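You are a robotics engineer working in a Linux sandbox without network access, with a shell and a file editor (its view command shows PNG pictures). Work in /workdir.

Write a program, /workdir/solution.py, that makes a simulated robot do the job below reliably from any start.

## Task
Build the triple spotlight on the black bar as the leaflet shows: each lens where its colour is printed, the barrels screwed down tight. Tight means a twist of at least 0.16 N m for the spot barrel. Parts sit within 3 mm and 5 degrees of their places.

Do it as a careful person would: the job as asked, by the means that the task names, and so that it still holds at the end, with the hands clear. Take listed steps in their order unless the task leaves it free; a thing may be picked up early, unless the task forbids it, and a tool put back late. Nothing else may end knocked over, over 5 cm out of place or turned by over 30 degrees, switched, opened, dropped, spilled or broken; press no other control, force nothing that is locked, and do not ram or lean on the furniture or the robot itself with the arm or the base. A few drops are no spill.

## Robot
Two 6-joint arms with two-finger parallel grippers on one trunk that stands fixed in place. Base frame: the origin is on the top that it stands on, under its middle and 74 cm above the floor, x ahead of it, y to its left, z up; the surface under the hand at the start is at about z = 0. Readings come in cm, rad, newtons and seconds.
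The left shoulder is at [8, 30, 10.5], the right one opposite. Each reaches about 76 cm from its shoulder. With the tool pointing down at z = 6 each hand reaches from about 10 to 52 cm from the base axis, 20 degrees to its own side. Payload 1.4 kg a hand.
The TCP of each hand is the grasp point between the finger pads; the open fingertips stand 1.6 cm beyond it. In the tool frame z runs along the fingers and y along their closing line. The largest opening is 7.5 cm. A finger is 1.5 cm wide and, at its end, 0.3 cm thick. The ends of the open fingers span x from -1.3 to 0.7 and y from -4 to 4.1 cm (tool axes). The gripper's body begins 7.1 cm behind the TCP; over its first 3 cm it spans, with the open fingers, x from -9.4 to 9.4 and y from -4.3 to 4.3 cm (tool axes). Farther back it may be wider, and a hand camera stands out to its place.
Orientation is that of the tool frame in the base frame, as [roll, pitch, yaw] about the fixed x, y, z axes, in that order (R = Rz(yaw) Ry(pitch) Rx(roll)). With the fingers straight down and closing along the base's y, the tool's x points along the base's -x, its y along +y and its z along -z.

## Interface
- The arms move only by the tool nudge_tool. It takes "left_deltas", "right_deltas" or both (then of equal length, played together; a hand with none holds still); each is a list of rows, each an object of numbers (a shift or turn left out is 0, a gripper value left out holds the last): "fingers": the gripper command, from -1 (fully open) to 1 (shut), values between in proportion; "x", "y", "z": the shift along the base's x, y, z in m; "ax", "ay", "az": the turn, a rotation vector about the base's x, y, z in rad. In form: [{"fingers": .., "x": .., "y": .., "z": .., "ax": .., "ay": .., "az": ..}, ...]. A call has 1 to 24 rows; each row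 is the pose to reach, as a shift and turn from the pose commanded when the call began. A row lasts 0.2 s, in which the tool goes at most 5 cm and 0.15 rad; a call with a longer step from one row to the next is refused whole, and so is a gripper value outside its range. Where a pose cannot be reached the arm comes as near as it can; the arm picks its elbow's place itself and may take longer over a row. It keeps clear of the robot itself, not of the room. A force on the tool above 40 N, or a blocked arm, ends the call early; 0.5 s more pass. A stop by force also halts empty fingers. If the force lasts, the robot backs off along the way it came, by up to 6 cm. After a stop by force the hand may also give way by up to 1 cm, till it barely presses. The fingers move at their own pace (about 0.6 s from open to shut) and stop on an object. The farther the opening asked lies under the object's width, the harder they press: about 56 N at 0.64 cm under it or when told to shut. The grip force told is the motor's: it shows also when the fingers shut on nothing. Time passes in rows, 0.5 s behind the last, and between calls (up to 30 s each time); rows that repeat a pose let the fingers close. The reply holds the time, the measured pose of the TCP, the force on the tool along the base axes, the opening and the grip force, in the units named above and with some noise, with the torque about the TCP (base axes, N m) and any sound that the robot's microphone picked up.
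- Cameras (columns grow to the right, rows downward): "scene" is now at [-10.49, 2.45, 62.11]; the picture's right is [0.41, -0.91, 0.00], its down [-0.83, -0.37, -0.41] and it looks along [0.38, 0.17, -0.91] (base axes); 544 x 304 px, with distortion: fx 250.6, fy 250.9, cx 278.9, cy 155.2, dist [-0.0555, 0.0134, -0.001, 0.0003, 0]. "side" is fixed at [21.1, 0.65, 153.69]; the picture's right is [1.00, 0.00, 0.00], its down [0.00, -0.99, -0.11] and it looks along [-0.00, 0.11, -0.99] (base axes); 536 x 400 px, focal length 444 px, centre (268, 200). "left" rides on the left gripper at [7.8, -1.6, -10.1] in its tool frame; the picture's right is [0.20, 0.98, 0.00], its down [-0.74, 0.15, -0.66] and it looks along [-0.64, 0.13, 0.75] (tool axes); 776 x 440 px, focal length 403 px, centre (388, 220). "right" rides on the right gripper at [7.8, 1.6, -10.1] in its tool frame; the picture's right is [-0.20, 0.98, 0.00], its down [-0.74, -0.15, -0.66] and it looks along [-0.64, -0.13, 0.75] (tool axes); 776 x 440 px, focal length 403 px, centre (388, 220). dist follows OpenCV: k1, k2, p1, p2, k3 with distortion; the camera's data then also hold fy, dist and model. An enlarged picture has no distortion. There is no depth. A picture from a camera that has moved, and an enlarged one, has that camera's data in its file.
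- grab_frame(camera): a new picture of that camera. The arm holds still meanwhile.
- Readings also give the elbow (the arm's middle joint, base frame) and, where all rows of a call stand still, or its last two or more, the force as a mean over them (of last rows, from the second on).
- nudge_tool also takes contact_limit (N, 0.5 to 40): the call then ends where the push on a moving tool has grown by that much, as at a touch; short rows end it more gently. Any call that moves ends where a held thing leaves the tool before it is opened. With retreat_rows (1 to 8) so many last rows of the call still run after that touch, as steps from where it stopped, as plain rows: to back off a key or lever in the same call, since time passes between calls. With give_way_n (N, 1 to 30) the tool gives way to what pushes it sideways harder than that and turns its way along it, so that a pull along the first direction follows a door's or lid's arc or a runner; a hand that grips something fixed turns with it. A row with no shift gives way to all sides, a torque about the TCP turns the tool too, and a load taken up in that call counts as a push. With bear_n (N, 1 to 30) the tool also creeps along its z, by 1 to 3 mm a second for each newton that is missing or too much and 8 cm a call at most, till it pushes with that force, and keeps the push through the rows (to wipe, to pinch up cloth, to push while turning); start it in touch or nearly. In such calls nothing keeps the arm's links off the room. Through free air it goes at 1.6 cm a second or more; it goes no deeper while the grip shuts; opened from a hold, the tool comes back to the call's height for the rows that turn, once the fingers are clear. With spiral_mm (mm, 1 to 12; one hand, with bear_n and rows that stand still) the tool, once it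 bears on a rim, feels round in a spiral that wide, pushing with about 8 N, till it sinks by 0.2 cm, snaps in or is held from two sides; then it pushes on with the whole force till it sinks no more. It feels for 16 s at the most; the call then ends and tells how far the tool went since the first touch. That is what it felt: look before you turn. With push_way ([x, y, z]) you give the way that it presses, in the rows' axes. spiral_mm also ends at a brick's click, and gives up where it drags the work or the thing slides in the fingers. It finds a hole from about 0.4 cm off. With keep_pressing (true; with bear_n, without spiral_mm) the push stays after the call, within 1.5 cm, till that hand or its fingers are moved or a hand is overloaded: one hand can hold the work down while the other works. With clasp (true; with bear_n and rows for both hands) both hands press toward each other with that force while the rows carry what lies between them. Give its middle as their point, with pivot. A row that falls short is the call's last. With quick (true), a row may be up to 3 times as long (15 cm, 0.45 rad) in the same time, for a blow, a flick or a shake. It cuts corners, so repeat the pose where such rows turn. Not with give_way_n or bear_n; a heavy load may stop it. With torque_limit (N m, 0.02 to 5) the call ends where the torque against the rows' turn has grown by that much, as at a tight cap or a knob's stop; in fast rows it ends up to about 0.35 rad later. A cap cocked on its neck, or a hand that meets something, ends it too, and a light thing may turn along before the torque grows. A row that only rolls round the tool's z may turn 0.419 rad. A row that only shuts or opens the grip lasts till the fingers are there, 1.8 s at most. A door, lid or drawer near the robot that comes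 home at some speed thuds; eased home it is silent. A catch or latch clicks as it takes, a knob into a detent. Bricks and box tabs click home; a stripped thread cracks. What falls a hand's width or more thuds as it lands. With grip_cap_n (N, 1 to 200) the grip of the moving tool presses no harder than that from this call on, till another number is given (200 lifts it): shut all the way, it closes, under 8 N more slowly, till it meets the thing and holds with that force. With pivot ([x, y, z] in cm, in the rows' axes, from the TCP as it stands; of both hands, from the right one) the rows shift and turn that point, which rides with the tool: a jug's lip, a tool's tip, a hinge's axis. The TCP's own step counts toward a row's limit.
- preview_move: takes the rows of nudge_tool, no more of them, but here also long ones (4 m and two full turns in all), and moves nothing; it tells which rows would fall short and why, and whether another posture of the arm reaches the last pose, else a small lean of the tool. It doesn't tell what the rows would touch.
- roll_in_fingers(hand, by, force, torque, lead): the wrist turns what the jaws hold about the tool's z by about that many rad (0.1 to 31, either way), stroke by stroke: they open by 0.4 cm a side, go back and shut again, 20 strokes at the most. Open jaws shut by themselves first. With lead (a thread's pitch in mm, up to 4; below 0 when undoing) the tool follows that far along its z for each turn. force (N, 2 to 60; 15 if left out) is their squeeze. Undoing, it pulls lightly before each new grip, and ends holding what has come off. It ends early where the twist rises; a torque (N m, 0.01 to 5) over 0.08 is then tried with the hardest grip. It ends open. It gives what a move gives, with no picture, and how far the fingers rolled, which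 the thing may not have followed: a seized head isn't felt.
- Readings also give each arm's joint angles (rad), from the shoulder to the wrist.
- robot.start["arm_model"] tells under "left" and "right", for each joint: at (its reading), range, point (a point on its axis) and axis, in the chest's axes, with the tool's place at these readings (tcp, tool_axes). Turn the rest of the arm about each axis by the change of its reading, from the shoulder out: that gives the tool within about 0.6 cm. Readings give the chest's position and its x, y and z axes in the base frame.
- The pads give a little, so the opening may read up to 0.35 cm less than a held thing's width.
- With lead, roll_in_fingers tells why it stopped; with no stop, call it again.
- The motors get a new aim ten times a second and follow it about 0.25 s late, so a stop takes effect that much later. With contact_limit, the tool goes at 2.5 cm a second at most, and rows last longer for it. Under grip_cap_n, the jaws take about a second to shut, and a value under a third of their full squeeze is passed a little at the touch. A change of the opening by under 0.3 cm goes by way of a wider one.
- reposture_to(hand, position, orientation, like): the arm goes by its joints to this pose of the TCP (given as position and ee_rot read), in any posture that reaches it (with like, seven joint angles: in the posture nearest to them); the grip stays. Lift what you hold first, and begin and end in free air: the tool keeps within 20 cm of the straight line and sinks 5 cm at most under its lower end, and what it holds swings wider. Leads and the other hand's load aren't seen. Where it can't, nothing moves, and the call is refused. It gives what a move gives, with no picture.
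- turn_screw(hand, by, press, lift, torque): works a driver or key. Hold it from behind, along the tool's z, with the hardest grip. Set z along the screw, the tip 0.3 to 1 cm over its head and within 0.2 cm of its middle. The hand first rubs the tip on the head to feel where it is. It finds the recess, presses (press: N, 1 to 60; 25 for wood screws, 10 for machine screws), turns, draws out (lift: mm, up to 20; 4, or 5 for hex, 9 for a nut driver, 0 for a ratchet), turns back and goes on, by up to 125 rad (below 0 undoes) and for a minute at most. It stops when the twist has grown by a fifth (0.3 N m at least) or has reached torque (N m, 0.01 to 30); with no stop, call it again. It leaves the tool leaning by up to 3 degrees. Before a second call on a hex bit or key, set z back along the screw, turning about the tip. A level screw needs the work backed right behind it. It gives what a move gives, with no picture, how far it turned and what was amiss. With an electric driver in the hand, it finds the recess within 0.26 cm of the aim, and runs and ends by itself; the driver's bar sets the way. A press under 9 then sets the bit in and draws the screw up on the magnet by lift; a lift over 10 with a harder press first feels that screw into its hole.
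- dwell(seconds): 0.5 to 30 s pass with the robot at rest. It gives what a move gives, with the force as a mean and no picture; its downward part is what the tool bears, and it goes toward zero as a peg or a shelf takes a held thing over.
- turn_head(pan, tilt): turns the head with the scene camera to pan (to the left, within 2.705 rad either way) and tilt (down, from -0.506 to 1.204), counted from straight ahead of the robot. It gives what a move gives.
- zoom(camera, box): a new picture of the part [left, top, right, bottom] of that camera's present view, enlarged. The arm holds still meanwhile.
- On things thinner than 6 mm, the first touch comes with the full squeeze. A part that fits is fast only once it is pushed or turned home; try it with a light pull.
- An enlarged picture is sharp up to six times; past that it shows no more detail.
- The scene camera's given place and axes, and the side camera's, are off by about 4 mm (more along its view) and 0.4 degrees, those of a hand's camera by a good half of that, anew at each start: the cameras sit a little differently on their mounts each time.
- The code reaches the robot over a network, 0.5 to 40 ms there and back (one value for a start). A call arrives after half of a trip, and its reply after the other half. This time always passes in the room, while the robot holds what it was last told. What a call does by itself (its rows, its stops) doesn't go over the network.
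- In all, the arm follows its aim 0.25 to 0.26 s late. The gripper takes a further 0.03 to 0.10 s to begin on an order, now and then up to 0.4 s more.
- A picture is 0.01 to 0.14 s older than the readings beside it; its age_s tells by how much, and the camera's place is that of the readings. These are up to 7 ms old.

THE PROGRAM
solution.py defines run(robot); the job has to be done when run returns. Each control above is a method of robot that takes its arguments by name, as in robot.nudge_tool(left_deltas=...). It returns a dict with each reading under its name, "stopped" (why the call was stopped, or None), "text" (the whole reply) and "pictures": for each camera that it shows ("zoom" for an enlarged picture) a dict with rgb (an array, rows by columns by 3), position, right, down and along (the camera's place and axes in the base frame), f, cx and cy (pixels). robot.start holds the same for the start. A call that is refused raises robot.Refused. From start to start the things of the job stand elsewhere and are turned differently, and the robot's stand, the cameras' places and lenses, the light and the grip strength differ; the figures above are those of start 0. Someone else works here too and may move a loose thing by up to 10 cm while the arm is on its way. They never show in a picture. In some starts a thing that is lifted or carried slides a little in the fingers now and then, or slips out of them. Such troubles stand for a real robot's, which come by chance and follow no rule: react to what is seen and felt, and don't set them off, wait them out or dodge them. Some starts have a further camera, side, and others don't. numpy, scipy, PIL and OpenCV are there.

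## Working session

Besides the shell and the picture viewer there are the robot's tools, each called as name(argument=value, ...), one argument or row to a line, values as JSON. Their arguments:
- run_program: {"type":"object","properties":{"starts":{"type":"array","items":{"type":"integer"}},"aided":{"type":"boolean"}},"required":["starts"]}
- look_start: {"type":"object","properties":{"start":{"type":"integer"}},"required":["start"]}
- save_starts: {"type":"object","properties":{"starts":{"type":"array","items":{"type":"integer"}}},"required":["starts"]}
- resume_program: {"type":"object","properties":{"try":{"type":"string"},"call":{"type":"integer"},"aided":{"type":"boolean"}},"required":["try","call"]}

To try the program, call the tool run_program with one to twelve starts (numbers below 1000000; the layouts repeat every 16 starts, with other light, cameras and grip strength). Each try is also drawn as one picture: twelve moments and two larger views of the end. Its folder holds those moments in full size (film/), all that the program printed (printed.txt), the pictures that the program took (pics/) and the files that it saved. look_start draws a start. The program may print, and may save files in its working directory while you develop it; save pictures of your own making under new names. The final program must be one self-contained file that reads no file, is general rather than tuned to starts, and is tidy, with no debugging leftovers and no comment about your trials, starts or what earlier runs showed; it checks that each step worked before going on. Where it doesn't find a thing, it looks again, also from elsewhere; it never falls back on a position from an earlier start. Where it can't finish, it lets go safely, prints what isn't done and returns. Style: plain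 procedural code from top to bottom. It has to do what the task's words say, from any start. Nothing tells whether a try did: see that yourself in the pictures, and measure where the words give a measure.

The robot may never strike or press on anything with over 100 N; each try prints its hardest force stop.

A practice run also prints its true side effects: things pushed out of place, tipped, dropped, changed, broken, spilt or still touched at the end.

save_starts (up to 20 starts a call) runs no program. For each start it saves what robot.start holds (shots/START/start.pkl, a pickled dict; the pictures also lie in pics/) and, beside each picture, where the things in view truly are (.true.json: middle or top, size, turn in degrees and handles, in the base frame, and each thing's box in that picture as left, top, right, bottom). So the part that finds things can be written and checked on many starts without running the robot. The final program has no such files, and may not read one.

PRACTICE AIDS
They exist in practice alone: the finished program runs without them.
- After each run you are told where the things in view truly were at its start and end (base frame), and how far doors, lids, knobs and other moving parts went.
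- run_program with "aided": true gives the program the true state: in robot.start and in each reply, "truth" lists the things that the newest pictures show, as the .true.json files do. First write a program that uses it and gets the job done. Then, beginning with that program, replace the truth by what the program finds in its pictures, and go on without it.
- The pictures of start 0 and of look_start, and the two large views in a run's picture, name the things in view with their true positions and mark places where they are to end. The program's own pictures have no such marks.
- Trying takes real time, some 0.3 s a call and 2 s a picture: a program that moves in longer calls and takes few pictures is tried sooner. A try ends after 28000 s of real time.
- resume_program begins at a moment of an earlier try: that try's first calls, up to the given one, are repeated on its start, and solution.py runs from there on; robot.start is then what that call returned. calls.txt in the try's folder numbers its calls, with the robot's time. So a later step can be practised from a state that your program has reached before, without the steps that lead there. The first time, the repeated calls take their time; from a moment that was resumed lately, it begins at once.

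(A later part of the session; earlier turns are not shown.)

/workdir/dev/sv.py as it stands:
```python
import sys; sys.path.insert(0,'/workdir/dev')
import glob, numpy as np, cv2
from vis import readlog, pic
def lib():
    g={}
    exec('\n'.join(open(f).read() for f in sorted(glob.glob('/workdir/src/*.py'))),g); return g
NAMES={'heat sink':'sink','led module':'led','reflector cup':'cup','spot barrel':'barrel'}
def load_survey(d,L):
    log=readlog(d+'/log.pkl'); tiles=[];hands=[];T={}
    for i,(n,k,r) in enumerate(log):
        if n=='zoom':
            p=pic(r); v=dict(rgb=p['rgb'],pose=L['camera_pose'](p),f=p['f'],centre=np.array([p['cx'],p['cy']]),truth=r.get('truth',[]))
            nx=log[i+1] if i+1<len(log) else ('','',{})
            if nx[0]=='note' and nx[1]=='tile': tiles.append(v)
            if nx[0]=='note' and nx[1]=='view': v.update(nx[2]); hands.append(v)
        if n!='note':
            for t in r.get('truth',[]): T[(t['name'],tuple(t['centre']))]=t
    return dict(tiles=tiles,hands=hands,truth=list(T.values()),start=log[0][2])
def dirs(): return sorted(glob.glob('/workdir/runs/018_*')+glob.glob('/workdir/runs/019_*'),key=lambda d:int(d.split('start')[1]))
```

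```bash
cd /workdir; cat src/70_handle.py src/80_run.py
```

```text
# ---------------------------------------------------------------- picking up and setting down

def sight_part(robot, hand, thing, doubt):
    """Brings a standing part's pose up to date from a close picture; tells whether the part is there."""
    radius, height = extent(thing["kind"])
    view = hand_view(robot, hand, carry(thing["pose"], (0, 0, 0.6 * height)), radius + 0.25 * height + 2.2 * doubt[0])
    placed, merit = fit_part(view, thing["kind"], thing["pose"], doubt, np.pi / 2)
    if merit > CONFIRMED:
        thing["pose"] = level(hand, view, placed, thing["pose"])
    return merit > CONFIRMED


def forget(world, thing):
    world["loose"] = [other for other in world["loose"] if other is not thing]


def on_bar(thing):
    return thing["pose"][2, 3] > 1.0


def whereabouts(world, view, thing):
    """Where a part may be: at the nearest of its sort in the picture that is no other known one, or as mapped."""
    rivals = [known for known in world["loose"] if label(known) == label(thing) and known is not thing]
    found = [other for other in loose_parts(world, view) if label(other) == label(thing) and not on_bar(thing)
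             and all(distance(other, rival) > min(distance(other, thing), 5.5) for rival in rivals)]
    found = sorted(found, key=lambda other: distance(other, thing))[:1]
    return [other["pose"] for other in found + [thing] if distance(other, thing) < 14]


def grasp_of(move):
    return grasp_pose(move["thing"]["kind"], move["thing"]["pose"][:3, 3], move["heading"], move["tilt"])


def overlook(world, move):
    """A pose well above the grasp that shows the part: the farther back the better, if there is room."""
    hand, thing = move["hand"], move["thing"]
    points, columns, options = hand_points(open_width(thing["kind"])), columns_of(world, hand), []
    for back, height in ((2.5, 9.0), (0.0, 9.0), (0.0, 6.5)):
        with contextlib.suppress(Setback):
            joints = nearest_joints(hand, grasp_of(move) @ pose((back, 0, -height)), pivot=thing["pose"][:3, 3])
            options.append((crowding(world, hand, joints, points, columns)[0] + 0.4 * len(options), joints))
    if not options:
        raise Setback("there is no room above a %s" % thing["kind"])
    return tool_pose(hand, min(options, key=lambda option: option[0])[1])


def approach(robot, world, move):
    """Takes the hand over the part and looks; tells whether the move still suits what it sees."""
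    hand, thing = move["hand"], move["thing"]
    planned = dict(thing)
    make_way(robot, world, hand)
    ARMS[hand]["fingers"] = 1 - open_width(thing["kind"]) / 3.75
    travel(robot, world, hand, overlook(world, move))
    view, found = hand_view(robot, hand), False
    for guess in whereabouts(world, view, thing):
        if not found:
            thing["pose"] = guess
            found = sight_part(robot, hand, thing, FAR)
    around = parts_near(world, aim_view(view, hand), thing["pose"][:3, 3], 16)
    if not found or any(distance(other, thing) < 2 and label(other) != label(thing) for other in around):
        forget(world, thing)
        raise Setback("a %s is no longer where it was" % thing["kind"])
    count = len(world["loose"])
    add_unknown(world, around)
    turned = wrapped(yaw_of(thing["pose"]) - yaw_of(planned["pose"]), np.pi) if thing["kind"] in KEYED else 0.0
    return distance(thing, planned) < 2.5 and abs(turned) < 0.15 and len(world["loose"]) == count


def grip(robot, hand, kind, force=FIRM_GRIP):
    """Shuts the fingers; tells whether they hold something as wide as that kind of part."""
    set_opening(robot, hand, 0.0, grip_cap_n=force)
    return -0.5 < ARMS[hand]["width"] - 2 * extent(kind)[0] < 0.3


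def pick_up(robot, world, move):
    hand, thing = move["hand"], move["thing"]
    arm, kind = ARMS[hand], thing["kind"]
    above = extent(kind)[1] - PARTS[kind]["tip"] + 0.5
    for height, doubt in [(above, ABOVE)] + [(0.3, BESIDE)] * 4:
        settle(robot, hand, raised(grasp_of(move), height))
        if not (sight_part(robot, hand, thing, doubt) or sight_part(robot, hand, thing, FAR)):
            raise Setback("a %s was lost from sight" % kind)
        miss = (tool_now(hand) - grasp_of(move))[:3, 3]
        if np.linalg.norm(miss[:2]) < 0.2 and -0.1 < miss[2] < 0.7:
            break
    for _ in range(2):
        if miss[2] > 0.1 and np.linalg.norm(miss[:2]) < 0.6:
            sink_by(robot, hand, miss[2])
            miss = (tool_now(hand) - grasp_of(move))[:3, 3]
    if np.linalg.norm(miss[:2]) > 0.6 or abs(miss[2]) > 0.28:
        raise Setback("the fingers do not get to a %s" % kind)
    if not grip(robot, hand, kind):
        raise Setback("the fingers missed a %s" % kind)
    forget(world, thing)
    arm["held"] = dict(thing, pose=inverse(tool_now(hand)) @ thing["pose"], width=arm["width"],
                       end_yaw=yaw_of(thing["pose"]) + move["end_heading"] - move["heading"])
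    lift(robot, hand, 2.5)


def let_go(robot, hand):
    """Opens the fingers without any load on them; gives the part with its pose."""
    arm = ARMS[hand]
    held, arm["held"] = arm["held"], None
    relax(robot, hand)
    thing = dict(held, pose=tool_now(hand) @ held["pose"])
    set_opening(robot, hand, open_width(held["kind"]))
    return thing


def set_down(robot, world, hand, spot):
    held = ARMS[hand]["held"]
    tool = upright(spot, held["end_yaw"]) @ inverse(held["pose"])
    make_way(robot, world, hand)
    travel(robot, world, hand, raised(tool, 9.0))
    add_unknown(world, parts_near(world, hand_view(robot, hand), spot, 10))
    if clearances(spot[None], columns_of(world, hand))[0] < 3.5:
        raise Setback("the spot chosen for a %s is taken" % held["kind"])
    settle(robot, hand, raised(tool, 2.4))
    aim = tool_now(hand)[2, 3]
    while tool_now(hand)[2, 3] < aim + 0.6 and aim > tool[2, 3] - 3.0:
        aim -= 0.5
        sink_by(robot, hand, 0.5)
    if tool_now(hand)[2, 3] > tool[2, 3] + 1.9:
        raise Setback("a %s does not get down to the table" % held["kind"])
    thing = let_go(robot, hand)
    world["loose"].append(dict(thing, pose=upright(thing["pose"][:3, 3] * [1, 1, 0], yaw_of(thing["pose"])),
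                               relays=thing["relays"] + 1))
    lift(robot, hand, extent(held["kind"])[1] + 1.0)


# ---------------------------------------------------------------- fitting a part

def sight_bar(world, hand, view, seat, doubt, group, blockers=()):
    """Corrects the arm's readings by the bar in a picture of one seat; tells whether the picture shows it."""
    centre = carry(world["bar"], (SEATS[seat], 0, 4.0))
    bar, merit = locate(view, group, world["bar"], centre, doubt, blockers)
    if merit < CERTAIN and doubt != NEAR:
        guesses = [world["bar"], bar] if doubt == FAR else [world["bar"]]
        bar, merit = best_of((bar, merit), *[locate(view, group, guess, centre, NEAR, blockers) for guess in guesses])
    if merit > CONFIRMED:
        level(hand, view, bar, world["bar"], fixed=True)
    return merit > CONFIRMED


def find_near(view, kind, expected, doubt):
    """A part's pose and its merit; where it is not clearly as expected, it may have slid."""
    fit = fit_part(view, kind, expected, doubt)
    return fit if fit[1] > CERTAIN else best_of(fit, fit_part(view, kind, expected, SLID, 0.3))


def sight_held(hand, view):
    """Brings the held part's pose in the hand up to date."""
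    held = ARMS[hand]["held"]
    placed, merit = find_near(view, held["kind"], view["tool"] @ held["pose"], HELD)
    if merit < CONFIRMED:
        raise Setback("a %s does not show in the fingers" % held["kind"])
    held["pose"] = inverse(view["tool"]) @ placed
    return placed


def seat_pose(world, kind, seat, yaw):
    """The pose of a fitted part, as near to the yaw as its key allows."""
    place = world["bar"] @ pose((SEATS[seat], 0, PARTS[kind]["seat"]))
    yaw = wrapped(yaw - yaw_of(place))
    return place @ upright((0, 0, 0), np.round(yaw / np.pi) * np.pi if kind in KEYED else yaw)


def fitting_pose(world, hand, seat, height):
    """The tool's pose with the held part so high over its seat."""
    held = ARMS[hand]["held"]
    return raised(seat_pose(world, held["kind"], seat, held["end_yaw"]), height) @ inverse(held["pose"])


def measure(robot, world, hand, seat, doubt=CLOSE):
    """Looks at the held part and the bar; gives the part's pose as seen from its seat."""
    held = ARMS[hand]["held"]
    kind = held["kind"]
    middle = carry(tool_now(hand) @ held["pose"], (0, 0, extent(kind)[1] / 2 - 0.8))
    for doubt in (doubt, FAR):
        view = hand_view(robot, hand, middle, 4.5 if doubt == CLOSE and kind != "barrel" else 100.0)
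        if sight_bar(world, hand, view, seat, doubt, assembly(world), [(kind, sight_held(hand, view))]):
            return inverse(seat_pose(world, kind, seat, held["end_yaw"])) @ tool_now(hand) @ held["pose"]
    raise Setback("the bar is no longer where it was")


def line_up(robot, world, hand, seat, height, within):
    """Brings the held part to hang so high over its seat; gives its pose as seen from there."""
    for _ in range(4):
        settle(robot, hand, fitting_pose(world, hand, seat, height))
        offset = measure(robot, world, hand, seat)
        if np.linalg.norm(offset[:2, 3]) < within and lean_of(offset) < 0.04 and abs(yaw_of(offset)) < 0.035:
            break
    return offset


def slide_in(robot, world, hand, seat, rim, bottom=0.0):
    """Lets the held part down between these heights over its seat, feeling for the way in if it stands on the rim."""
    arm = ARMS[hand]
    for _ in range(3):
        offset = line_up(robot, world, hand, seat, rim + 0.3, 0.07)
        sink_by(robot, hand, offset[2, 3] - rim + 0.65)
        offset = measure(robot, world, hand, seat)
        for _ in range(2):
            if bottom + 0.1 < offset[2, 3] < rim - 0.25:
                sink_by(robot, hand, offset[2, 3] - bottom + 0.4)
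                offset = measure(robot, world, hand, seat)
        if offset[2, 3] > bottom + 0.18 and lean_of(offset) < 0.1:
            relax(robot, hand)
            send(robot, hand, [arm["command"]] * 4, bear_n=8, spiral_mm=3, push_way=[0, 0, -1])
            arm["command"] = nearest_joints(hand, raised(tool_now(hand), -0.8))
            offset = measure(robot, world, hand, seat)
        down = offset[2, 3] < bottom + max(0.3, (rim - bottom) / 2.5)
        if down and np.linalg.norm(offset[:2, 3]) < 0.35 and lean_of(offset) < 0.1:
            return
        relax(robot, hand)
        lift(robot, hand, rim + 1.0 - offset[2, 3])
    raise Setback("a %s would not go into its seat" % arm["held"]["kind"])


def slip_over(robot, world, hand, seat):
    """Lowers the held barrel over the stack, stage by stage, until it rests on the thread."""
    depth = PARTS["barrel"]["depth"]
    offset = line_up(robot, world, hand, seat, depth + 0.5, 0.12)
    sink_by(robot, hand, offset[2, 3] - depth + 1.0)
    if measure(robot, world, hand, seat)[2, 3] > depth - 0.4:
        raise Setback("a barrel would not go over its lens")
    glide(robot, hand, fitting_pose(world, hand, seat, 3.5), 0.5)
    measure(robot, world, hand, seat)
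    slide_in(robot, world, hand, seat, COLLAR_TOP - BAR_TOP + 0.1, THREAD_START)


def inspect(robot, world, hand, seat, thing):
    """Looks at a part that has been let go on a seat. If it does not sit there, it counts as loose again."""
    kind, stack, below = thing["kind"], world["stacks"][seat], assembly(world)
    stack.append(kind)
    view = hand_view(robot, hand, thing["pose"][:3, 3], 5.5)
    placed, merit = find_near(view, kind, thing["pose"], LET_GO)
    in_view = inverse(view["pose"]) @ placed
    if merit < CONFIRMED or not sight_bar(world, hand, view, seat, CLOSE, below, [(kind, placed)]):
        raise Setback("a %s does not show on the bar" % kind)
    placed = view["pose"] @ in_view
    offset = inverse(seat_pose(world, kind, seat, thing["end_yaw"])) @ placed
    height, aside = offset[2, 3], np.linalg.norm(offset[:2, 3])
    if not -0.7 < height < max(0.36, 0.6 * PARTS[kind]["depth"]) or aside > 0.45 or lean_of(offset) > 0.13:
        print("A %s does not sit as it should and is taken again." % kind)
        del stack[len(stack) - (2 if height < -0.7 else 1):]
        world["loose"].append(dict(thing, pose=upright(placed[:3, 3], yaw_of(placed))))


def mount(robot, world, hand, seat):
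    """Fits the held part, lets go and checks that it sits."""
    kind = ARMS[hand]["held"]["kind"]
    depth = PARTS[kind]["depth"]
    over = fitting_pose(world, hand, seat, depth + 3.5)
    travel(robot, world, hand, vantage(robot, world, hand, over) if kind == "barrel" else over)
    measure(robot, world, hand, seat, FAR)
    settle(robot, hand, fitting_pose(world, hand, seat, depth + 1.2))
    measure(robot, world, hand, seat, NEAR)
    if kind == "barrel":
        slip_over(robot, world, hand, seat)
        let_go(robot, hand)
        world["stacks"][seat].append(kind)
    else:
        slide_in(robot, world, hand, seat, depth)
        inspect(robot, world, hand, seat, let_go(robot, hand))
    lift(robot, hand, 1.5)


# ---------------------------------------------------------------- screwing a barrel down

def plan_strokes(world, seat):
    """The hand and the tilt with which the barrel is turned best, and the headings along a stroke."""
    options = []
    for hand in HANDS:
        costs = grasp_costs(world, hand, "barrel", seat_position(world, "barrel", seat), world["stacks"][seat], 2.0)
        costs += 8 * TILTS[:, None] ** 2
        for steps in range(3, 25, 3):
            worst = np.max([np.roll(costs, step, axis=1) for step in range(steps + 1)], axis=0)
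            i, j = np.unravel_index(worst.argmin(), worst.shape)
            options.append((worst[i, j] + 15 / steps, hand, TILTS[i], HEADINGS[j], steps))
    cost, hand, tilt, first, steps = min(options)
    if cost == np.inf:
        raise Setback("a barrel is out of reach")
    return hand, tilt, first - 0.95 * HEADINGS[1] * np.arange(steps + 1)


def stroke(robot, hand, grasps, snug):
    """Grips the barrel, turns it along these poses while pressing it down lightly, lets go and turns back.

    A snug barrel is gripped firmly and turned step by step until it is tight. Returns the greatest twist read.
    """
    if not grip(robot, hand, "barrel", FIRM_GRIP if snug else LIGHT_GRIP):
        raise Setback("the fingers missed a barrel")
    path = [nearest_joints(hand, raised(tool, -0.5)) for tool in grasps]
    twist, passed = 0.0, 1
    while passed < (min(len(path), 8) if snug else len(path)) and twist < TIGHT_TWIST:
        piece = np.linspace(path[passed - 1], path[passed], 3)[1:] if snug else path[1:]
        for part in np.array_split(piece, 2):
            if twist < TIGHT_TWIST:
                follow(robot, hand, part, free=False)
                twist = max(twist, ARMS[hand]["twist"])
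        passed = passed + 1 if snug else len(path)
    relax(robot, hand)
    set_opening(robot, hand, 7.5)
    follow(robot, hand, [nearest_joints(hand, tool) for tool in grasps[passed - 2::-1]])
    return twist


def screw_down(robot, world, seat):
    hand, tilt, headings = plan_strokes(world, seat)
    barrel = dict(kind="barrel", pose=upright(seat_position(world, "barrel", seat) + 0.25 * UP))

    def grasps():
        return [grasp_pose("barrel", barrel["pose"][:3, 3], heading, tilt) for heading in headings]

    def look(doubt):
        if not (sight_part(robot, hand, barrel, doubt) or sight_part(robot, hand, barrel, FAR)):
            raise Setback("a barrel does not show on the bar")

    make_way(robot, world, hand)
    ARMS[hand]["fingers"] = -1.0
    travel(robot, world, hand, raised(grasps()[0], 5.0))
    look(FAR)
    twist, span = 0.0, headings[0] - headings[-1]
    for _ in range(int(45 / span)):
        for _ in range(3):
            if np.linalg.norm((tool_now(hand) - grasps()[0])[:3, 3]) > 0.35:
                settle(robot, hand, grasps()[0])
                look(NEAR)
        snug = twist > SNUG_TWIST
        twist = stroke(robot, hand, grasps(), snug)
        world["turned"][seat] += 0.0 if snug else span
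        look(NEAR)
        world["tight"][seat] = snug and twist >= TIGHT_TWIST and world["turned"][seat] > LEAST_TURN
        if snug and twist >= TIGHT_TWIST:
            break
    if not world["tight"][seat]:
        raise Setback("a barrel is not down and tight")


# ---------------------------------------------------------------- the job

def check_cameras(robot):
    """Finds how each hand's camera sits, once, with the hand held over the open table."""
    for hand in [hand for hand in HANDS if not ARMS[hand]["checked"]]:
        ARMS[hand]["checked"] = True
        for swing in (0.0, 0.35, 0.7):
            glide(robot, hand, around_shoulder(hand, swing, 22.0), 3.0)
            if calibrate_mount(robot, hand):
                break


def progress(world):
    return sum(map(len, world["stacks"])) + sum(world["tight"])


def next_step(robot, world):
    """Tightens a barrel that is on its thread, takes off what lies askew on the bar, or fits the next part."""
    for seat, stack in enumerate(world["stacks"]):
        if "barrel" in stack and not world["tight"][seat]:
            return screw_down(robot, world, seat)
    for _ in range(4):
        kind = ORDER[min(map(len, world["stacks"]))]
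        askew = [thing for thing in world["loose"] if on_bar(thing)]
        things = askew[:1] or [thing for thing in world["loose"] if thing["kind"] == kind]
        if not things:
            raise Setback("no %s is to be seen" % kind)
        move = choose_move(world, things)
        if approach(robot, world, move):
            break
    pick_up(robot, world, move)
    if move["spot"] is None:
        mount(robot, world, move["hand"], move["seat"])
    else:
        set_down(robot, world, move["hand"], move["spot"])


def withdraw(robot, world):
    """Takes both hands up and out of the way, the empty ones open."""
    for hand in HANDS:
        arm = ARMS[hand]
        relax(robot, hand)
        if not arm["held"] and arm["width"] < 6.0:
            set_opening(robot, hand, min(7.5, max(6.2, arm["width"] + 2.0)))
        follow(robot, hand, climb(hand, tool_now(hand)))
    for hand in HANDS:
        park(robot, world, hand)


def empty_hands(robot, world):
    """Sets whatever a hand still holds down on the bare table."""
    for hand in HANDS:
        held = ARMS[hand]["held"]
        if held:
            points, columns, options = hand_points(open_width(held["kind"])), columns_of(world, hand), []
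            for spot, yaw in itertools.product(free_spots(world, [hand]), HEADINGS):
                tool = upright(spot, yaw) @ inverse(held["pose"])
                options.append((strain(world, hand, (tool, raised(tool, 2.5)), points, columns), yaw, spot))
            cost, held["end_yaw"], spot = min(options, key=lambda option: option[0], default=(np.inf, 0.0, None))
            if cost == np.inf:
                raise Setback("there is no room to set a %s down" % held["kind"])
            set_down(robot, world, hand, spot)


def take_stock(world, setback):
    """Notes where a step failed, and drops the last correction of the arms' readings, which may be to blame."""
    print("Looking again, as %s." % setback)
    world["setbacks"] += 1
    for hand, arm in ARMS.items():
        if not is_parked(hand):
            arm["mishaps"].append(arm["goal"])
            arm["errors"].pop(square_under(hand), None)


def report(world):
    undone = ["%s at seat %d" % (kind, seat + 1)
              for kind in ORDER for seat, stack in enumerate(world["stacks"]) if kind not in stack]
    undone += ["tightening at seat %d" % (seat + 1) for seat, tight in enumerate(world["tight"]) if not tight]
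    print("Not done: " + ", ".join(undone) if undone else "The spotlight is built and its barrels are tight.")


def run(robot):
    set_up_arms(robot)
    world = dict(loose=[], bar=None, colours=None, stacks=[[], [], []], turned=[0.0] * 3, tight=[False] * 3,
                 overhang=np.full((1, 1), -10, np.float32), setbacks=0)
    world["first views"] = sweep(robot, (1.15, -1.15), (-0.29, 0.0))
    mapped, best, steps = False, 0, 0
    while not all(world["tight"]) and world["setbacks"] < 7 and steps < 90:
        try:
            steps += 1
            if not mapped:
                check_cameras(robot)
                withdraw(robot, world)
                survey(robot, world)
                empty_hands(robot, world)
                mapped = True
            next_step(robot, world)
            if all(world["tight"]):
                withdraw(robot, world)
                strike_off_strays(world, *find_bar(robot, world, [world["bar"]]))
            if progress(world) > best:
                best, world["setbacks"] = progress(world), 0
        except (Setback, robot.Refused) as setback:
            take_stock(world, setback)
            mapped = False
    try:
        withdraw(robot, world)
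        empty_hands(robot, world)
        withdraw(robot, world)
    except (Setback, robot.Refused) as setback:
        print("The hands could not be cleared, as %s." % setback)
    report(world)
```

```bash
cd /workdir; cat src/60_map.py; cat dev/p27.py; cat dev/trace.py; cat dev/devlog.py
```

```text
# ---------------------------------------------------------------- mapping the table

def alone(kind):
    return [(kind, np.eye(4))]


def assembly(world):
    """The bar and all that is fitted to it, as a rigid group."""
    return alone("bar") + [(kind, pose((SEATS[seat], 0, PARTS[kind]["seat"])))
                           for seat, stack in enumerate(world["stacks"]) for kind in stack]


def loads(hands):
    """The kinds and poses of the parts that these hands hold."""
    return [(ARMS[hand]["held"]["kind"], tool_now(hand) @ ARMS[hand]["held"]["pose"])
            for hand in hands if ARMS[hand]["held"]]


def sweep(robot, pans, dips):
    """Enlarged pictures from the head, side by side and one below the other."""
    lens, views = robot.start["pictures"]["scene"], []
    for pan in pans:
        robot.turn_head(pan=pan, tilt=1.01)
        for dip in dips:
            middle = np.array([lens["cx"], lens["cy"] + lens["f"] * np.tan(dip)])
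            views.append(enlarged(robot, "scene", middle, 0.22 * lens["f"]))
    return views


def head_view(robot, point, radius):
    """A picture from the head that shows so many cm around the point."""
    robot.turn_head(pan=float(np.arctan2(point[1], point[0] + 10)), tilt=1.01)
    whole = as_view(robot.grab_frame(camera="scene")["pictures"]["scene"])
    return enlarged(robot, "scene", project(whole, point), radius * pixels_per_cm(whole, point))


def read_colours(world, view, bar):
    warmth = printed_warmth(view, bar)
    if world["colours"] is None and warmth.max() > 0.4 and warmth.min() < -0.25 and abs(np.median(warmth)) < 0.2:
        world["colours"] = [("blue", "white", "amber")[rank] for rank in np.argsort(np.argsort(warmth))]


def find_bar(robot, world, guesses):
    """Brings the bar's pose up to date from the head; gives the picture and the pose that the bar has in it."""
    group = assembly(world)
    for bar in guesses:
        if world["bar"] is not None:
            bar = bar @ upright((0, 0, 0), np.pi * np.round(wrapped(yaw_of(world["bar"]) - yaw_of(bar)) / np.pi))
        view = head_view(robot, carry(bar, (0, 0, 3)), 14)
        bar, merit = locate(view, group, bar, carry(bar, (0, 0, 3)), (1.0, 0.01, 0.04))
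        if merit > CONFIRMED:
            world["bar"] = upright(bar[:3, 3] * [1, 1, 0], yaw_of(bar))
            return view, bar
    raise Setback("the bar was not found")


def loose_parts(world, view):
    """The parts in a picture that stand on the bare table, and are neither on the bar nor in a hand."""
    placed = [(kind, world["bar"] @ local) for kind, local in assembly(world)] + loads(HANDS)
    solids = [solid for kind, member in placed for solid in solids_of(kind, member)]
    things = []
    for thing in spot_parts(view):
        top = carry(thing["pose"], [(0, 0, PARTS[thing["kind"]]["face"][1])])
        if overhang(world, top)[0] < 1.5 and not hidden(top, view["pose"][:3, 3], solids, 0.0)[0]:
            things.append(dict(thing, pose=search_yaw(view, thing["kind"], thing["pose"]), relays=0))
    return things


def parts_near(world, view, place, radius):
    """The loose parts round a place that a hand's picture shows beyond doubt."""
    things = [thing for thing in loose_parts(world, view) if np.linalg.norm(thing["pose"][:2, 3] - place[:2]) < radius]
    return [thing for thing in things if fit_part(view, thing["kind"], thing["pose"], ABOVE, np.pi / 2)[1] > CERTAIN]


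def label(thing):
    return thing["kind"], thing["colour"]


def label_at(world, seat, kind):
    return kind, world["colours"][seat] if kind == "lens" else None


def shortfall(world):
    """For each sort of part, how many more are still to be fitted than are known to be on the table or in a hand."""
    counts = Counter(label_at(world, seat, kind)
                     for seat, stack in enumerate(world["stacks"]) for kind in ORDER[len(stack):])
    counts.subtract(map(label, world["loose"] + [arm["held"] for arm in ARMS.values() if arm["held"]]))
    return counts


def missing(world):
    return +shortfall(world)


def add_unknown(world, things):
    """Adds those things to the map that are not in it yet."""
    for thing in things:
        if all(distance(thing, known) > (5.5 if label(known) == label(thing) else 3.5) for known in world["loose"]):
            world["loose"].append(thing)


def strike_off_strays(world, view, bar):
    """Corrects the record of a seat whose uppermost part has come off."""
    for seat, stack in enumerate(world["stacks"]):
        if stack and not shows_on_seat(view, bar, seat, stack[-1], 0.25):
            left_over = shortfall(world)[label_at(world, seat, stack[-1])] < 0
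            if left_over or len(stack) > 1 and shows_on_seat(view, bar, seat, stack[-2], 0.0):
                stack.pop()
                world["turned"][seat], world["tight"][seat] = 0.0, False


def find_on_seats(world, view, bar):
    """A missing part may have been dropped onto its seat. A barrel stays there; others are to be fitted anew."""
    for seat, stack in enumerate(world["stacks"]):
        for kind, colour in [label_at(world, seat, kind) for kind in ORDER[len(stack):][:1]]:
            if (kind, colour) in missing(world) and shows_on_seat(view, bar, seat, kind, 0.75):
                placed = upright(seat_position(world, kind, seat), yaw_of(bar))
                if kind == "barrel":
                    stack.append(kind)
                else:
                    world["loose"].append(dict(kind=kind, colour=colour, pose=placed, relays=0))


def vantage(robot, world, hand, tool):
    """A pose beside the given one from which the camera sees most of the bar past the fingers and their load."""
    held, view = ARMS[hand]["held"], as_view(robot.start["pictures"][hand])
    points, columns, options = hand_points(7.5), columns_of(world, hand), []
    for back, side in itertools.product((0, 2.5, 5), (0, -5, 5)):
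        option = pose(tool[:3, :3] @ (back, side, 0) * [1, 1, 0]) @ tool
        view.update(pose=option @ ARMS[hand]["mount"], tool=option, width=ARMS[hand]["width"])
        load = [(held["kind"], option @ held["pose"])] if held else []
        edges = visible_edges(view, assembly(world), world["bar"], load)
        seen = in_frame(view, project(view, edges[:, :3]), 50).sum()
        options.append((min(strain(world, hand, [option], points, columns), 9) - 2 * np.log(seen + 1), option))
    return min(options, key=lambda option: option[0])[1]


def look_for_colours(robot, world):
    for hand, turned in itertools.product(HANDS, (-np.pi / 2, np.pi / 2)):
        tool = pose(carry(world["bar"], (0, 0, 18)), pointing(yaw_of(world["bar"]) + turned))
        if world["colours"] is None and joint_room(joints_for(hand, raised(tool, -8))) > 0.1:
            make_way(robot, world, hand)
            travel(robot, world, hand, vantage(robot, world, hand, tool))
            view = hand_view(robot, hand)
            if sight_bar(world, hand, view, 1, FAR, assembly(world)):
                read_colours(world, view, world["bar"])
    if world["colours"] is None:
        raise Setback("the colours on the bar could not be read")


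def survey(robot, world):
    """Maps the table from the head. A part that does not show is taken from the last map, or sought by hand."""
    views = sweep(robot, np.linspace(-1.2, 1.2, 5) + 0.2 * np.sin(2.0 * world["setbacks"]), (-0.29, 0.0, 0.29))
    world["overhang"] = overhang_map(world["first views"] + views)
    bar_view, bar = find_bar(robot, world, [bar for bar in (spot_bar(views), world["bar"]) if bar is not None])
    earlier = world["loose"] or distinct([thing for view in world["first views"] for thing in loose_parts(world, view)])
    world["loose"] = distinct([thing for view in views for thing in loose_parts(world, view)])
    read_colours(world, bar_view, bar)
    look_for_colours(robot, world)
    strike_off_strays(world, bar_view, bar)
    for thing in earlier:
        if label(thing) in missing(world):
            add_unknown(world, [thing])
    find_on_seats(world, bar_view, bar)
    for lookout, hand in itertools.product(LOOKOUTS, HANDS):
        if missing(world) and not ARMS[hand]["held"]:
            make_way(robot, world, hand)
            travel(robot, world, hand, around_shoulder(hand, *lookout))
            add_unknown(world, parts_near(world, hand_view(robot, hand), tool_now(hand)[:3, 3], 35))


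def run(robot):
    import pickle
    set_up_arms(robot)
    world = dict(loose=[], bar=None, colours=None, stacks=[[], [], []], overhang=np.full((1, 1), -10, np.float32))
    check_cameras(robot)
    out = dict(wrist=[], zone=[], lens=[])
    def shot(tag, h='right', point=None, radius=100.0):
        v = hand_view(robot, h, point, radius)
        return dict(tag=tag, view=v, read={k: ARMS[k]['read'].copy() for k in HANDS}, mount=ARMS[h]['mount'].copy())
    try:
        travel(robot, world, 'left', pose((32, 30, 13), pointing(0.0)))
        travel(robot, world, 'right', pose((30, -8, 18), pointing(np.pi / 2, 0.95)))
        j0 = ARMS['left']['read'].copy()
        for d in ([0, 0], [0, 1.57], [0, -1.57], [0.5, 0]):
            follow(robot, 'left', np.linspace(ARMS['left']['read'], np.r_[j0[:4], d], 16)[1:])
            out['wrist'].append(shot(d, 'right', np.array([34, 30, 26.0]), 14))
        travel(robot, world, 'right', pose((27, -22, 18), pointing(1.95, 0.95)))
        travel(robot, world, 'left', pose((17, 6, 14.5), pointing(-1.15)))
        out['wrist'].append(shot('front', 'right', np.array([17, 6, 27.0]), 14))
        park(robot, world, 'left')
    except (Setback, robot.Refused) as e: print('A', e)
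    lens = np.array([0.9, -19.5, 0.0]); h = 'right'
    radial = np.array([np.cos(2.39), np.sin(2.39), 0])
    for tilt, head, off, z in ((-0.35, 2.39, 3, 6), (-0.35, 2.39, 3, 2), (-0.5, 2.39, 1, 5), (-0.5, 2.39, 1, 1.5), (-0.65, 2.39, 1, 1.5), (0, 0.8, 2, 7), (-0.2, 1.4, 2, 6), (0, 3.9, 2, 7), (-0.2, 3.4, 2, 6)):
        try:
            ARMS[h]['fingers'] = -1.0
            T = grasp_pose('lens', lens + off * radial + UP * z, head, tilt)
            travel(robot, world, h, T); settle(robot, h, T)
        except (Setback, robot.Refused) as e: print('C', tilt, head, e)
        out['lens'].append(shot((tilt, head, off, z)))
    travel(robot, world, h, grasp_pose('lens', lens + 5 * radial + UP * 7, 2.39, -0.35))
    origin = read_pose(h, ARMS[h]['command'])
    for tilt, head, width, side in itertools.product((0, -0.2, -0.35, -0.5, -0.65), (0.8, 1.6, 2.0, 2.39, 2.8, 3.2, 3.9), (7.5, 5.2), (0,)):
        offs, rows = [], []
        for off, z in [(6, 6), (6, 2)] + [(o, 0) for o in np.arange(6, -4.6, -0.5)]:
            t = grasp_pose('lens', lens + off * radial + UP * z, head, tilt)
            v = np.r_[(t - origin)[:3, 3] / 100, turn_vector(t @ inverse(origin)), 1 - width / 3.75]
            rows.append(dict(zip(("x", "y", "z", "ax", "ay", "az", "fingers"), v.tolist()))); offs.append(off)
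        try: r = robot.preview_move(right_deltas=rows)['text']
        except robot.Refused as e: r = 'REFUSED %s' % e
        out['zone'].append((tilt, head, width, offs, r))
    pickle.dump((out, {k: ARMS[k] for k in HANDS}), open('probe.pkl', 'wb'))


# ---- dev tracing
import time as _time, traceback as _tb
np.set_printoptions(precision=2, suppress=True, linewidth=200)
_T = dict(f=open('trace.txt', 'w'), robot=None, depth=0, n=0, view=None, items=[], tag='', t0=_time.time(), simt=0)
def _log(*a): print('%4d' % (_T['robot']._n if _T['robot'] else 0), ' ' * _T['depth'], *a, file=_T['f'], flush=True)
def _pv(T): return np.r_[T[:3, 3] * 10, np.degrees(turn_vector(T))].round(1)
def _bias(h): return np.r_[np.degrees(ARMS[h]['slant']), ARMS[h]['shift'] * 10].round(1)
def _flush():
    if _T['view'] is not None:
        im = _T['view']['rgb'][:, :, ::-1].copy()
        for key, (px, c) in _T['items'].items():
            col = (0, 255, 0) if key == 'bar' else (0, 0, 255)
            for q in px: cv2.circle(im, (int(q[0] * 16 - 8), int(q[1] * 16 - 8)), 18, col, -1, cv2.LINE_AA, 4)
        cv2.putText(im, ' '.join('%s %.2f' % (k, c) for k, (p, c) in _T['items'].items()), (3, 34), 0, .6, (0, 255, 255), 2)
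        cv2.imwrite('o%04d.jpg' % _T['vn'], im, [cv2.IMWRITE_JPEG_QUALITY, 85])
    _T['view'] = None
def _note(view, key, group, P, c, blockers):
    if _T['view'] is not view: _flush(); _T.update(view=view, items={}, vn=_T['robot']._n)
    if key not in _T['items'] or c > _T['items'][key][1]:
        _T['items'][key] = (project(view, visible_edges(view, group, P, blockers)[:, :3]), c)
    _T.setdefault('confs', []).append('%s %.2f' % (key, c))
_loc0 = locate
def locate(view, group, placed, centre, doubt, blockers=()):
    P, c = _loc0(view, group, placed, centre, doubt, blockers)
    if not _T.get('inpart'): _note(view, group[0][0], group, P, c, blockers)
    return P, c
_fp0 = fit_part
def fit_part(view, kind, *a, **k):
    _T['inpart'] = True; r = _fp0(view, kind, *a, **k); _T['inpart'] = False
    _note(view, kind, alone(kind), r[0], r[1], ()); return r
_fn0 = find_near
def find_near(view, *a):
    r = _fn0(view, *a); _T['part'] = (view, inverse(view['pose']) @ r[0]); return r
def _confs():
    s = ','.join(_T.get('confs', [])); _T['confs'] = []; return '[' + s + ']'
def _wrap(name, before=None, after=None):
    fn = globals()[name]
    def w(*a, **k):
        pre = before(*a, **k) if before else None
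        if isinstance(pre, str): _log(name, pre)
        _T['depth'] += 1
        try: r = fn(*a, **k)
        except Setback as e:
            _log('!!', name, e, _confs()); _flush(); raise
        finally: _T['depth'] -= 1
        if after: _log(name, *after(r, pre, *a, **k))
        return r
    globals()[name] = w
def _said(r): return [l for l in r['text'].split('\n') if l and not l.startswith(('left_', 'right_', 'left j', 'right j', 'chest', 'head', 'time', 'Picture', 'picture'))]
_send0 = send
def send(robot, hand, commands, **o):
    r = _send0(robot, hand, commands, **o); _T['simt'] = r['time']
    s = _said(r)
    if r['stopped'] or s or 'torque_limit' in o: _log('send', hand, o, 'F', r[hand + '_force'], 'M', r[hand + '_wrist_torque'], r['stopped'] or '', s or '')
    return r
_wrap('survey', lambda *a: '', lambda r, p, robot, w: (_confs(), w['colours'], _pv(w['bar']), [(t['kind'], *t['pose'][:2, 3].round().astype(int).tolist()) for t in w['loose']], dict(missing(w)), [len(s) for s in w['stacks']]))
_wrap('calibrate_mount', None, lambda r, p, robot, h: (h, r, _confs()))
_wrap('approach', lambda robot, w, m: '%s %s at %s seat %d spot %s cost %.1f tilt %g head %.2f->%.2f  t=%.0f real=%.0f' % (m['hand'], label(m['thing']), m['thing']['pose'][:2, 3].round(1), m['seat'], m['spot'], m['cost'], m['tilt'], m['heading'], m['end_heading'], _T['simt'], _time.time() - _T['t0']), lambda r, *a: (r,))
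_wrap('sight_part', lambda robot, h, t, *a: t['pose'].copy(), lambda r, p, robot, h, t, *a: (r, _confs(), 'change', _pv(inverse(p) @ t['pose']), 'bias', _bias(h)))
_wrap('grip', None, lambda r, p, robot, h, *k: (r, ARMS[h]['width']))
_wrap('measure', lambda robot, w, h, *a: (w['bar'].copy(), ARMS[h]['held']['pose'].copy()), lambda r, p, robot, w, h, *a: (_confs(), 'rel', _pv(r), 'inhand', _pv(inverse(p[1]) @ ARMS[h]['held']['pose']), 'bias', _bias(h)))
_wrap('inspect', None, lambda r, p, robot, w, h, seat, t: (_confs(), _pv(inverse(seat_pose(w, t['kind'], seat, t['end_yaw'])) @ _T['part'][0]['pose'] @ _T['part'][1]), 'bias', _bias(h)))
_wrap('sink_by', lambda robot, h, d, **k: tool_now(h)[2, 3], lambda r, p, robot, h, d, **k: ('%.2f went %.2f' % (d, p - tool_now(h)[2, 3]), 'F', r[h + '_force']))
for _n in ('pick_up', 'mount', 'set_down', 'screw_down', 'withdraw'): _wrap(_n, lambda *a: '')
_wrap('vantage', None, lambda r, p, robot, w, h, t: (_pv(inverse(t) @ r)[:3],))
_wrap('plan_strokes', None, lambda r, *a: (r[0], r[1], len(r[2])))
_wrap('stroke', None, lambda r, p, robot, h, g, snug: (snug, r, [(t['yaw'], t['centre'][2]) for t in robot._last.get('truth', []) if t['name'] == 'spot barrel' and t['centre'][2] > 4]))
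_run0 = run
def run(robot):
    robot = _Log(robot); _T['robot'] = robot
    try: _run0(robot)
    except Exception: _log(_tb.format_exc()); raise
    finally: _flush(); _log('end t=%.0f real=%.0f' % (_T['simt'], _time.time() - _T['t0']))


class _Log:
    def __init__(self, robot):
        import pickle
        self._r = robot; self.start = robot.start; self.Refused = robot.Refused
        self._f = open('log.pkl', 'wb'); self._p = pickle; self._n = 0
        self._put('start', {}, robot.start)
    def _put(self, name, kw, r):
        q = dict(r)
        if 'pictures' in q:
            q['pictures'] = {k: dict(v, rgb=cv2.imencode('.jpg', v['rgb'][:, :, ::-1], [cv2.IMWRITE_JPEG_QUALITY, 97, cv2.IMWRITE_JPEG_SAMPLING_FACTOR, cv2.IMWRITE_JPEG_SAMPLING_FACTOR_444])[1]) for k, v in q['pictures'].items()}
        self._p.dump((name, kw, q), self._f); self._f.flush()
    def note(self, tag, **kw):
        self._p.dump(('note', tag, kw), self._f); self._f.flush()
    def __getattr__(self, name):
        fn = getattr(self._r, name)
        def call(**kw):
            import time; t = time.time(); r = fn(**kw); self._n += 1; self._last = r; self._put(name, kw, dict(r, real=(t, time.time()))); return r
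        return call
```

```bash
cd /workdir; cat dev/a27.py; echo ------; cat dev/a27b.py; echo -----; cat dev/t11.py; ls runs/027_start139 runs/027_start139/pics | head -60; cat dev/ed.py; cat dev/mock.py
```

```text
from sv import *
import pickle,re
L=lib(); globals().update(L); np.set_printoptions(precision=2,suppress=True,linewidth=200)
for s in (139,155):
    out,A=pickle.load(open('/workdir/runs/027_start%d/probe.pkl'%s,'rb')); ARMS.update(A); print(s,len(out['wrist']))
    for i,e in enumerate(out['lens']):
        v=e['view']; cv2.imwrite('/tmp/l%d_%d.png'%(s,i),v['rgb'][:,:,::-1])
        f=[t for t in spot_parts(v) if t['kind']=='lens' and t['colour']=='amber']
        txt=''
        if f:
            P,m=fit_part(v,'lens',f[0]['pose'],(1.5,0.1,0.1)); txt='seen %s err %s lean %s m %.2f'%(P[:3,3],P[:3,3]-[0.9,-19.5,0],np.degrees(turn([0,0,-e['read']['right'][0]])@np.cross(P[:3,2],UP))[:2].round(1),m)
        print(e['tag'],v['tool'][:3,3],e['read']['right'],txt)
    if s==139:
        for tilt,head,width,offs,r in out['zone']:
            m=re.findall(r'row (\d+): ([^;]*); short by ([\d.]+)',r)
            print(tilt,head,width,[(offs[int(a)-1],b[:22],c) for a,b,c in m][:2] if m else r[:100])
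        print(out['zone'][30][4])
------
from sv import *
import pickle,re
L=lib(); globals().update(L); np.set_printoptions(precision=2,suppress=True,linewidth=200)
out,A=pickle.load(open('/workdir/runs/027_start139/probe.pkl','rb')); ARMS.update(A)
for i,e in enumerate(out['wrist']):
    v=e['view']; im=v['rgb'][:,:,::-1].copy(); j=e['read']['left']; T=read_pose('left',j); T0=read_pose('left',np.r_[j[:4],0,0])
    for p in project(v,carry(T,hand_points(7.5))): cv2.circle(im,(int(p[0]),int(p[1])),1,(0,0,255),-1)
    for x in range(-16,9,4):
        for z in range(-28,1,4):
            p=project(v,carry(T0,(x,0,z))); cv2.circle(im,(int(p[0]),int(p[1])),2,(0,255,0) if (x,z) not in((0,0),(-4,-16)) else (0,255,255),-1)
    cv2.imwrite('/tmp/w%d.png'%i,im)
-----
import os; os.environ['OMP_NUM_THREADS']=os.environ['OPENBLAS_NUM_THREADS']='1'
from sv import *
import pickle
np.set_printoptions(precision=1,suppress=True,linewidth=250)
D=pickle.load(open('/tmp/surveys.pkl','rb')); S=D[27]; L=lib(); globals().update(L)
class R: start=dict(S['start'],pictures={k:pic(S['start'],k) for k in S['start']['pictures']})
set_up_arms(R)
w=dict(overhang=overhang_map(S['tiles']),colours=['amber','white','blue'],loose=[],bar=None,stacks=[['sink','led','cup']]*3)
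for t in S['truth']:
    P=upright([*t['centre'][:2],0],np.radians(t.get('yaw',0)))
    if t['name']=='ceiling bar': w['bar']=P
    elif 'barrel' in t['name'] and 'spot' in t['name']: w['loose'].append(dict(kind='barrel',colour=None,pose=P,relays=0))
pos=np.array([0.9,-19.5,0])
for h in HANDS:
    C=grasp_costs(w,h,'lens',pos,None,2.5)
    print(h)
    for t,row in zip(TILTS,C): print('%5.2f'%t,' '.join('%.2f:%.1f'%(HEADINGS[j],c) for j,c in enumerate(row) if c<30))
h='right'; pts=hand_points(open_width('lens')); cols=np.array(robot_columns(h))
for tilt,head in ((0,0.65),(0,1.05),(0,3.67),(-0.2,1.05),(-0.35,2.49),(-0.5,2.49),(-0.65,2.49)):
    T=grasp_pose('lens',pos,head,tilt); print('tilt',tilt,'head',head)
    j=joints_for(h,T)
    if j is None: continue
    js=[j]+climb(h,raised(T,2.5))
    for j in js[:2]+js[2::2]:
        P=carry(tool_pose(h,j),pts)
        G=np.maximum(np.hypot(P[:,:1]-cols[:,0],P[:,1:2]-cols[:,1])-cols[:,2],P[:,2:]-cols[:,3]); i,k=np.unravel_index(G.argmin(),G.shape)
        print('   ',tool_pose(h,j)[:3,3],np.round(j,2).tolist(),'arm %.1f body %.1f'%(gap_to_upper_arm(h,j,pts),G.min()),pts[i],cols[k])
runs/027_start139:
calls.txt
film
film.png
pics
printed.txt
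probe.pkl
solution.py

runs/027_start139/pics:
000_left.json
000_left.png
000_right.json
000_right.png
000_scene.json
000_scene.png
000_side.json
000_side.png
002_zoom.json
002_zoom.png
004_zoom.json
004_zoom.png
010_zoom.json
010_zoom.png
013_zoom.json
013_zoom.png
017_zoom.json
017_zoom.png
020_zoom.json
020_zoom.png
024_zoom.json
024_zoom.png
029_zoom.json
029_zoom.png
033_zoom.json
033_zoom.png
037_zoom.json
037_zoom.png
042_zoom.json
042_zoom.png
048_zoom.json
048_zoom.png
053_zoom.json
053_zoom.png
060_zoom.json
060_zoom.png
064_zoom.json
064_zoom.png
def edit(p,*pairs):
    p='/workdir/'+p; s=open(p).read()
    for a,b in pairs:
        assert s.count(a)==1,(p,a,s.count(a))
        s=s.replace(a,b)
    open(p,'w').write(s)
def between(p,a,b,new):
    p='/workdir/'+p; s=open(p).read(); i=s.index(a); j=s.index(b,i) if b else len(s)
    open(p,'w').write(s[:i]+new+s[j:])
"""mock.py seed layouts...: runs the program on a kinematic stand-in and checks the paths."""
import os; os.environ['OMP_NUM_THREADS']=os.environ['OPENBLAS_NUM_THREADS']='1'
from sv import *
import pickle,time,multiprocessing as mp
np.set_printoptions(precision=1,suppress=True,linewidth=200); cv2.setNumThreads(1)
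D=pickle.load(open('/tmp/surveys.pkl','rb'))
def one(a):
    seed,s=a; L=lib(); globals().update(L); S=D[s]; rng=np.random.default_rng(seed*100+s); t0=time.time(); out=[]; W={}; worst={}
    class R:
        start=dict(S['start'],pictures={k:pic(S['start'],k) for k in S['start']['pictures']})
        class Refused(Exception): pass
    def note(k,v,what):
        if v<worst.get(k,(99,))[0]: worst[k]=(v,what)
    def send(robot,h,commands,**o):
        A=ARMS[h]; f=sys._getframe(1); names=[]
        while f and len(names)<4: names.append(f.f_code.co_name); f=f.f_back
        what='%s %s %s'%(h[0],W.get('move',''),'<'.join(n for n in names if n not in('follow','run','one','glide')))
        for c in commands:
            d=c-A['read']; j=np.where(d>LAG_RISING,c-LAG_RISING,np.where(d<-LAG_FALLING,c+LAG_FALLING,A['read'])); A['read']=j
            if 'w' not in W or not W['w']['loose']: continue
            w=W['w']; pts=hand_points(A['width']); T=tool_pose(h,j); P=carry(T,pts)
            note('arm',gap_to_upper_arm(h,j,pts),what); note('body',clearances(P,np.array(robot_columns(h))).min(),what)
            note('room',10*joint_room(j),what)
            e=A['shoulder']+turn([0,0,j[0]])@[2+26.4*np.sin(j[1]),0,0]
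            note('rack',np.hypot(max(0,e[0]+1),max(0,43-abs(e[1]))),what)
            if 'travel' in names or 'withdraw' in names:
                C=columns_of(w,h)[len(robot_columns(h)):]
                if T[2,3]>5.5+7*(abs(clearances(T[None,:3,3]*[1,1,0],C)[0])<1 ): note('things',clearances(P,C).min(),what)
                if A['held'] and T[2,3]>8: note('load',clearances(carry(T@A['held']['pose'],circle(extent(A['held']['kind'])[0],0)[:,:3]),C).min(),what)
            for t in S['truth']:
                if 'carton' in t['name']: note('carton',(np.abs(carry(inverse(upright(t['centre'],np.radians(t['yaw']))),P))-np.array(t['size'])/2).max(1).min(),what)
        A['command']=commands[-1]; A['width']=A['held']['width'] if A['held'] else 3.75*(1-A['fingers']); W['calls']=W.get('calls',0)+1
        W['rows']=W.get('rows',0)+len(commands)
        if names[0]=='sink_by':
            floor=W.get('floor')
            if A['held'] and floor is not None:
                z=(tool_now(h)@A['held']['pose'])[2,3]
                if z<floor: A['read']=nearest_joints(h,raised(tool_now(h),floor-z))
        return dict(stopped=None,text='')
    def survey(robot,w):
        W['w']=w
        if w['bar'] is not None: return
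        w.update(overhang=overhang_map(S['tiles']),colours=['amber','white','blue'])
        for t in S['truth']:
            P=upright([*t['centre'][:2]+rng.normal(size=2)*0.4,0],np.radians(t.get('yaw',0)))
            if t['name']=='ceiling bar': w['bar']=P
            elif (t['name'] in NAMES or t['name'].endswith('lens')) and t['centre'][:2]!=[43.8,-28.0]: w['loose'].append(dict(kind=NAMES.get(t['name'],'lens'),colour=t['name'].split()[0] if t['name'].endswith('lens') else None,pose=P,relays=0))
        for h in HANDS: ARMS[h]['errors']={(0,0):(rng.normal(size=3)*0.4,rng.normal(size=3)*[0.03,0.06,0.03])}; expect_error(h,np.zeros(3))
    def grip(robot,h,kind,f=0): ARMS[h]['width']=2*extent(kind)[0]; return True
    def measure(robot,w,h,seat,doubt=0):
        H=ARMS[h]['held']; W['floor']=PARTS[H['kind']]['seat']+0.5*(H['kind']=='barrel'); return inverse(seat_pose(w,H['kind'],seat,H['end_yaw']))@tool_now(h)@H['pose']
    ap=approach
    def approach_(robot,w,m):
        W['move']='%s(%.0f,%.0f)t%g'%(m['thing']['kind'],*m['thing']['pose'][:2,3],m['tilt']); W['floor']=0
        out.append('%s%s%.1f'%(m['hand'][0],'' if m['spot'] is None else '>',m['cost'])); return ap(robot,w,m)
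    def stroke(robot,h,grasps,snug):
        follow(robot,h,[nearest_joints(h,g) for g in grasps+grasps[::-1]]); W['move']='screw'
        return 1.0 if max(t for t,k in zip(W['w']['turned'],W['w']['tight']) if not k)>14 else 0
    L.update(send=send,survey=survey,grip=grip,measure=measure,approach=approach_,stroke=stroke,sweep=lambda *a:[],calibrate_mount=lambda *a:True,hand_view=lambda *a:{},
             whereabouts=lambda w,v,t:[t['pose']],sight_part=lambda *a:True,parts_near=lambda *a:[],inspect=lambda r,w,h,s,t:w['stacks'][s].append(t['kind']),
             strike_off_strays=lambda *a:0,find_bar=lambda *a:(0,0),print=lambda x:out.append('['+x+' @'+W.get('move','')+']') if 'built' not in x else 0)
    run(R)
    lim=dict(arm=0.6,body=0.6,room=0.1,rack=7.5,things=1.0,load=1.0,carton=1.5)
    return '%d %.0fs rows %d %s\n'%(s,time.time()-t0,W['rows'],' '.join(out))+''.join('      %s %.1f %s\n'%(k,*v) for k,v in worst.items() if v[0]<lim[k])
if __name__=='__main__':
    with mp.Pool(2) as p:
        for r in p.imap(one,[(int(sys.argv[1]),int(a)) for a in sys.argv[2:] or D]): print(r,end='',flush=True)
```

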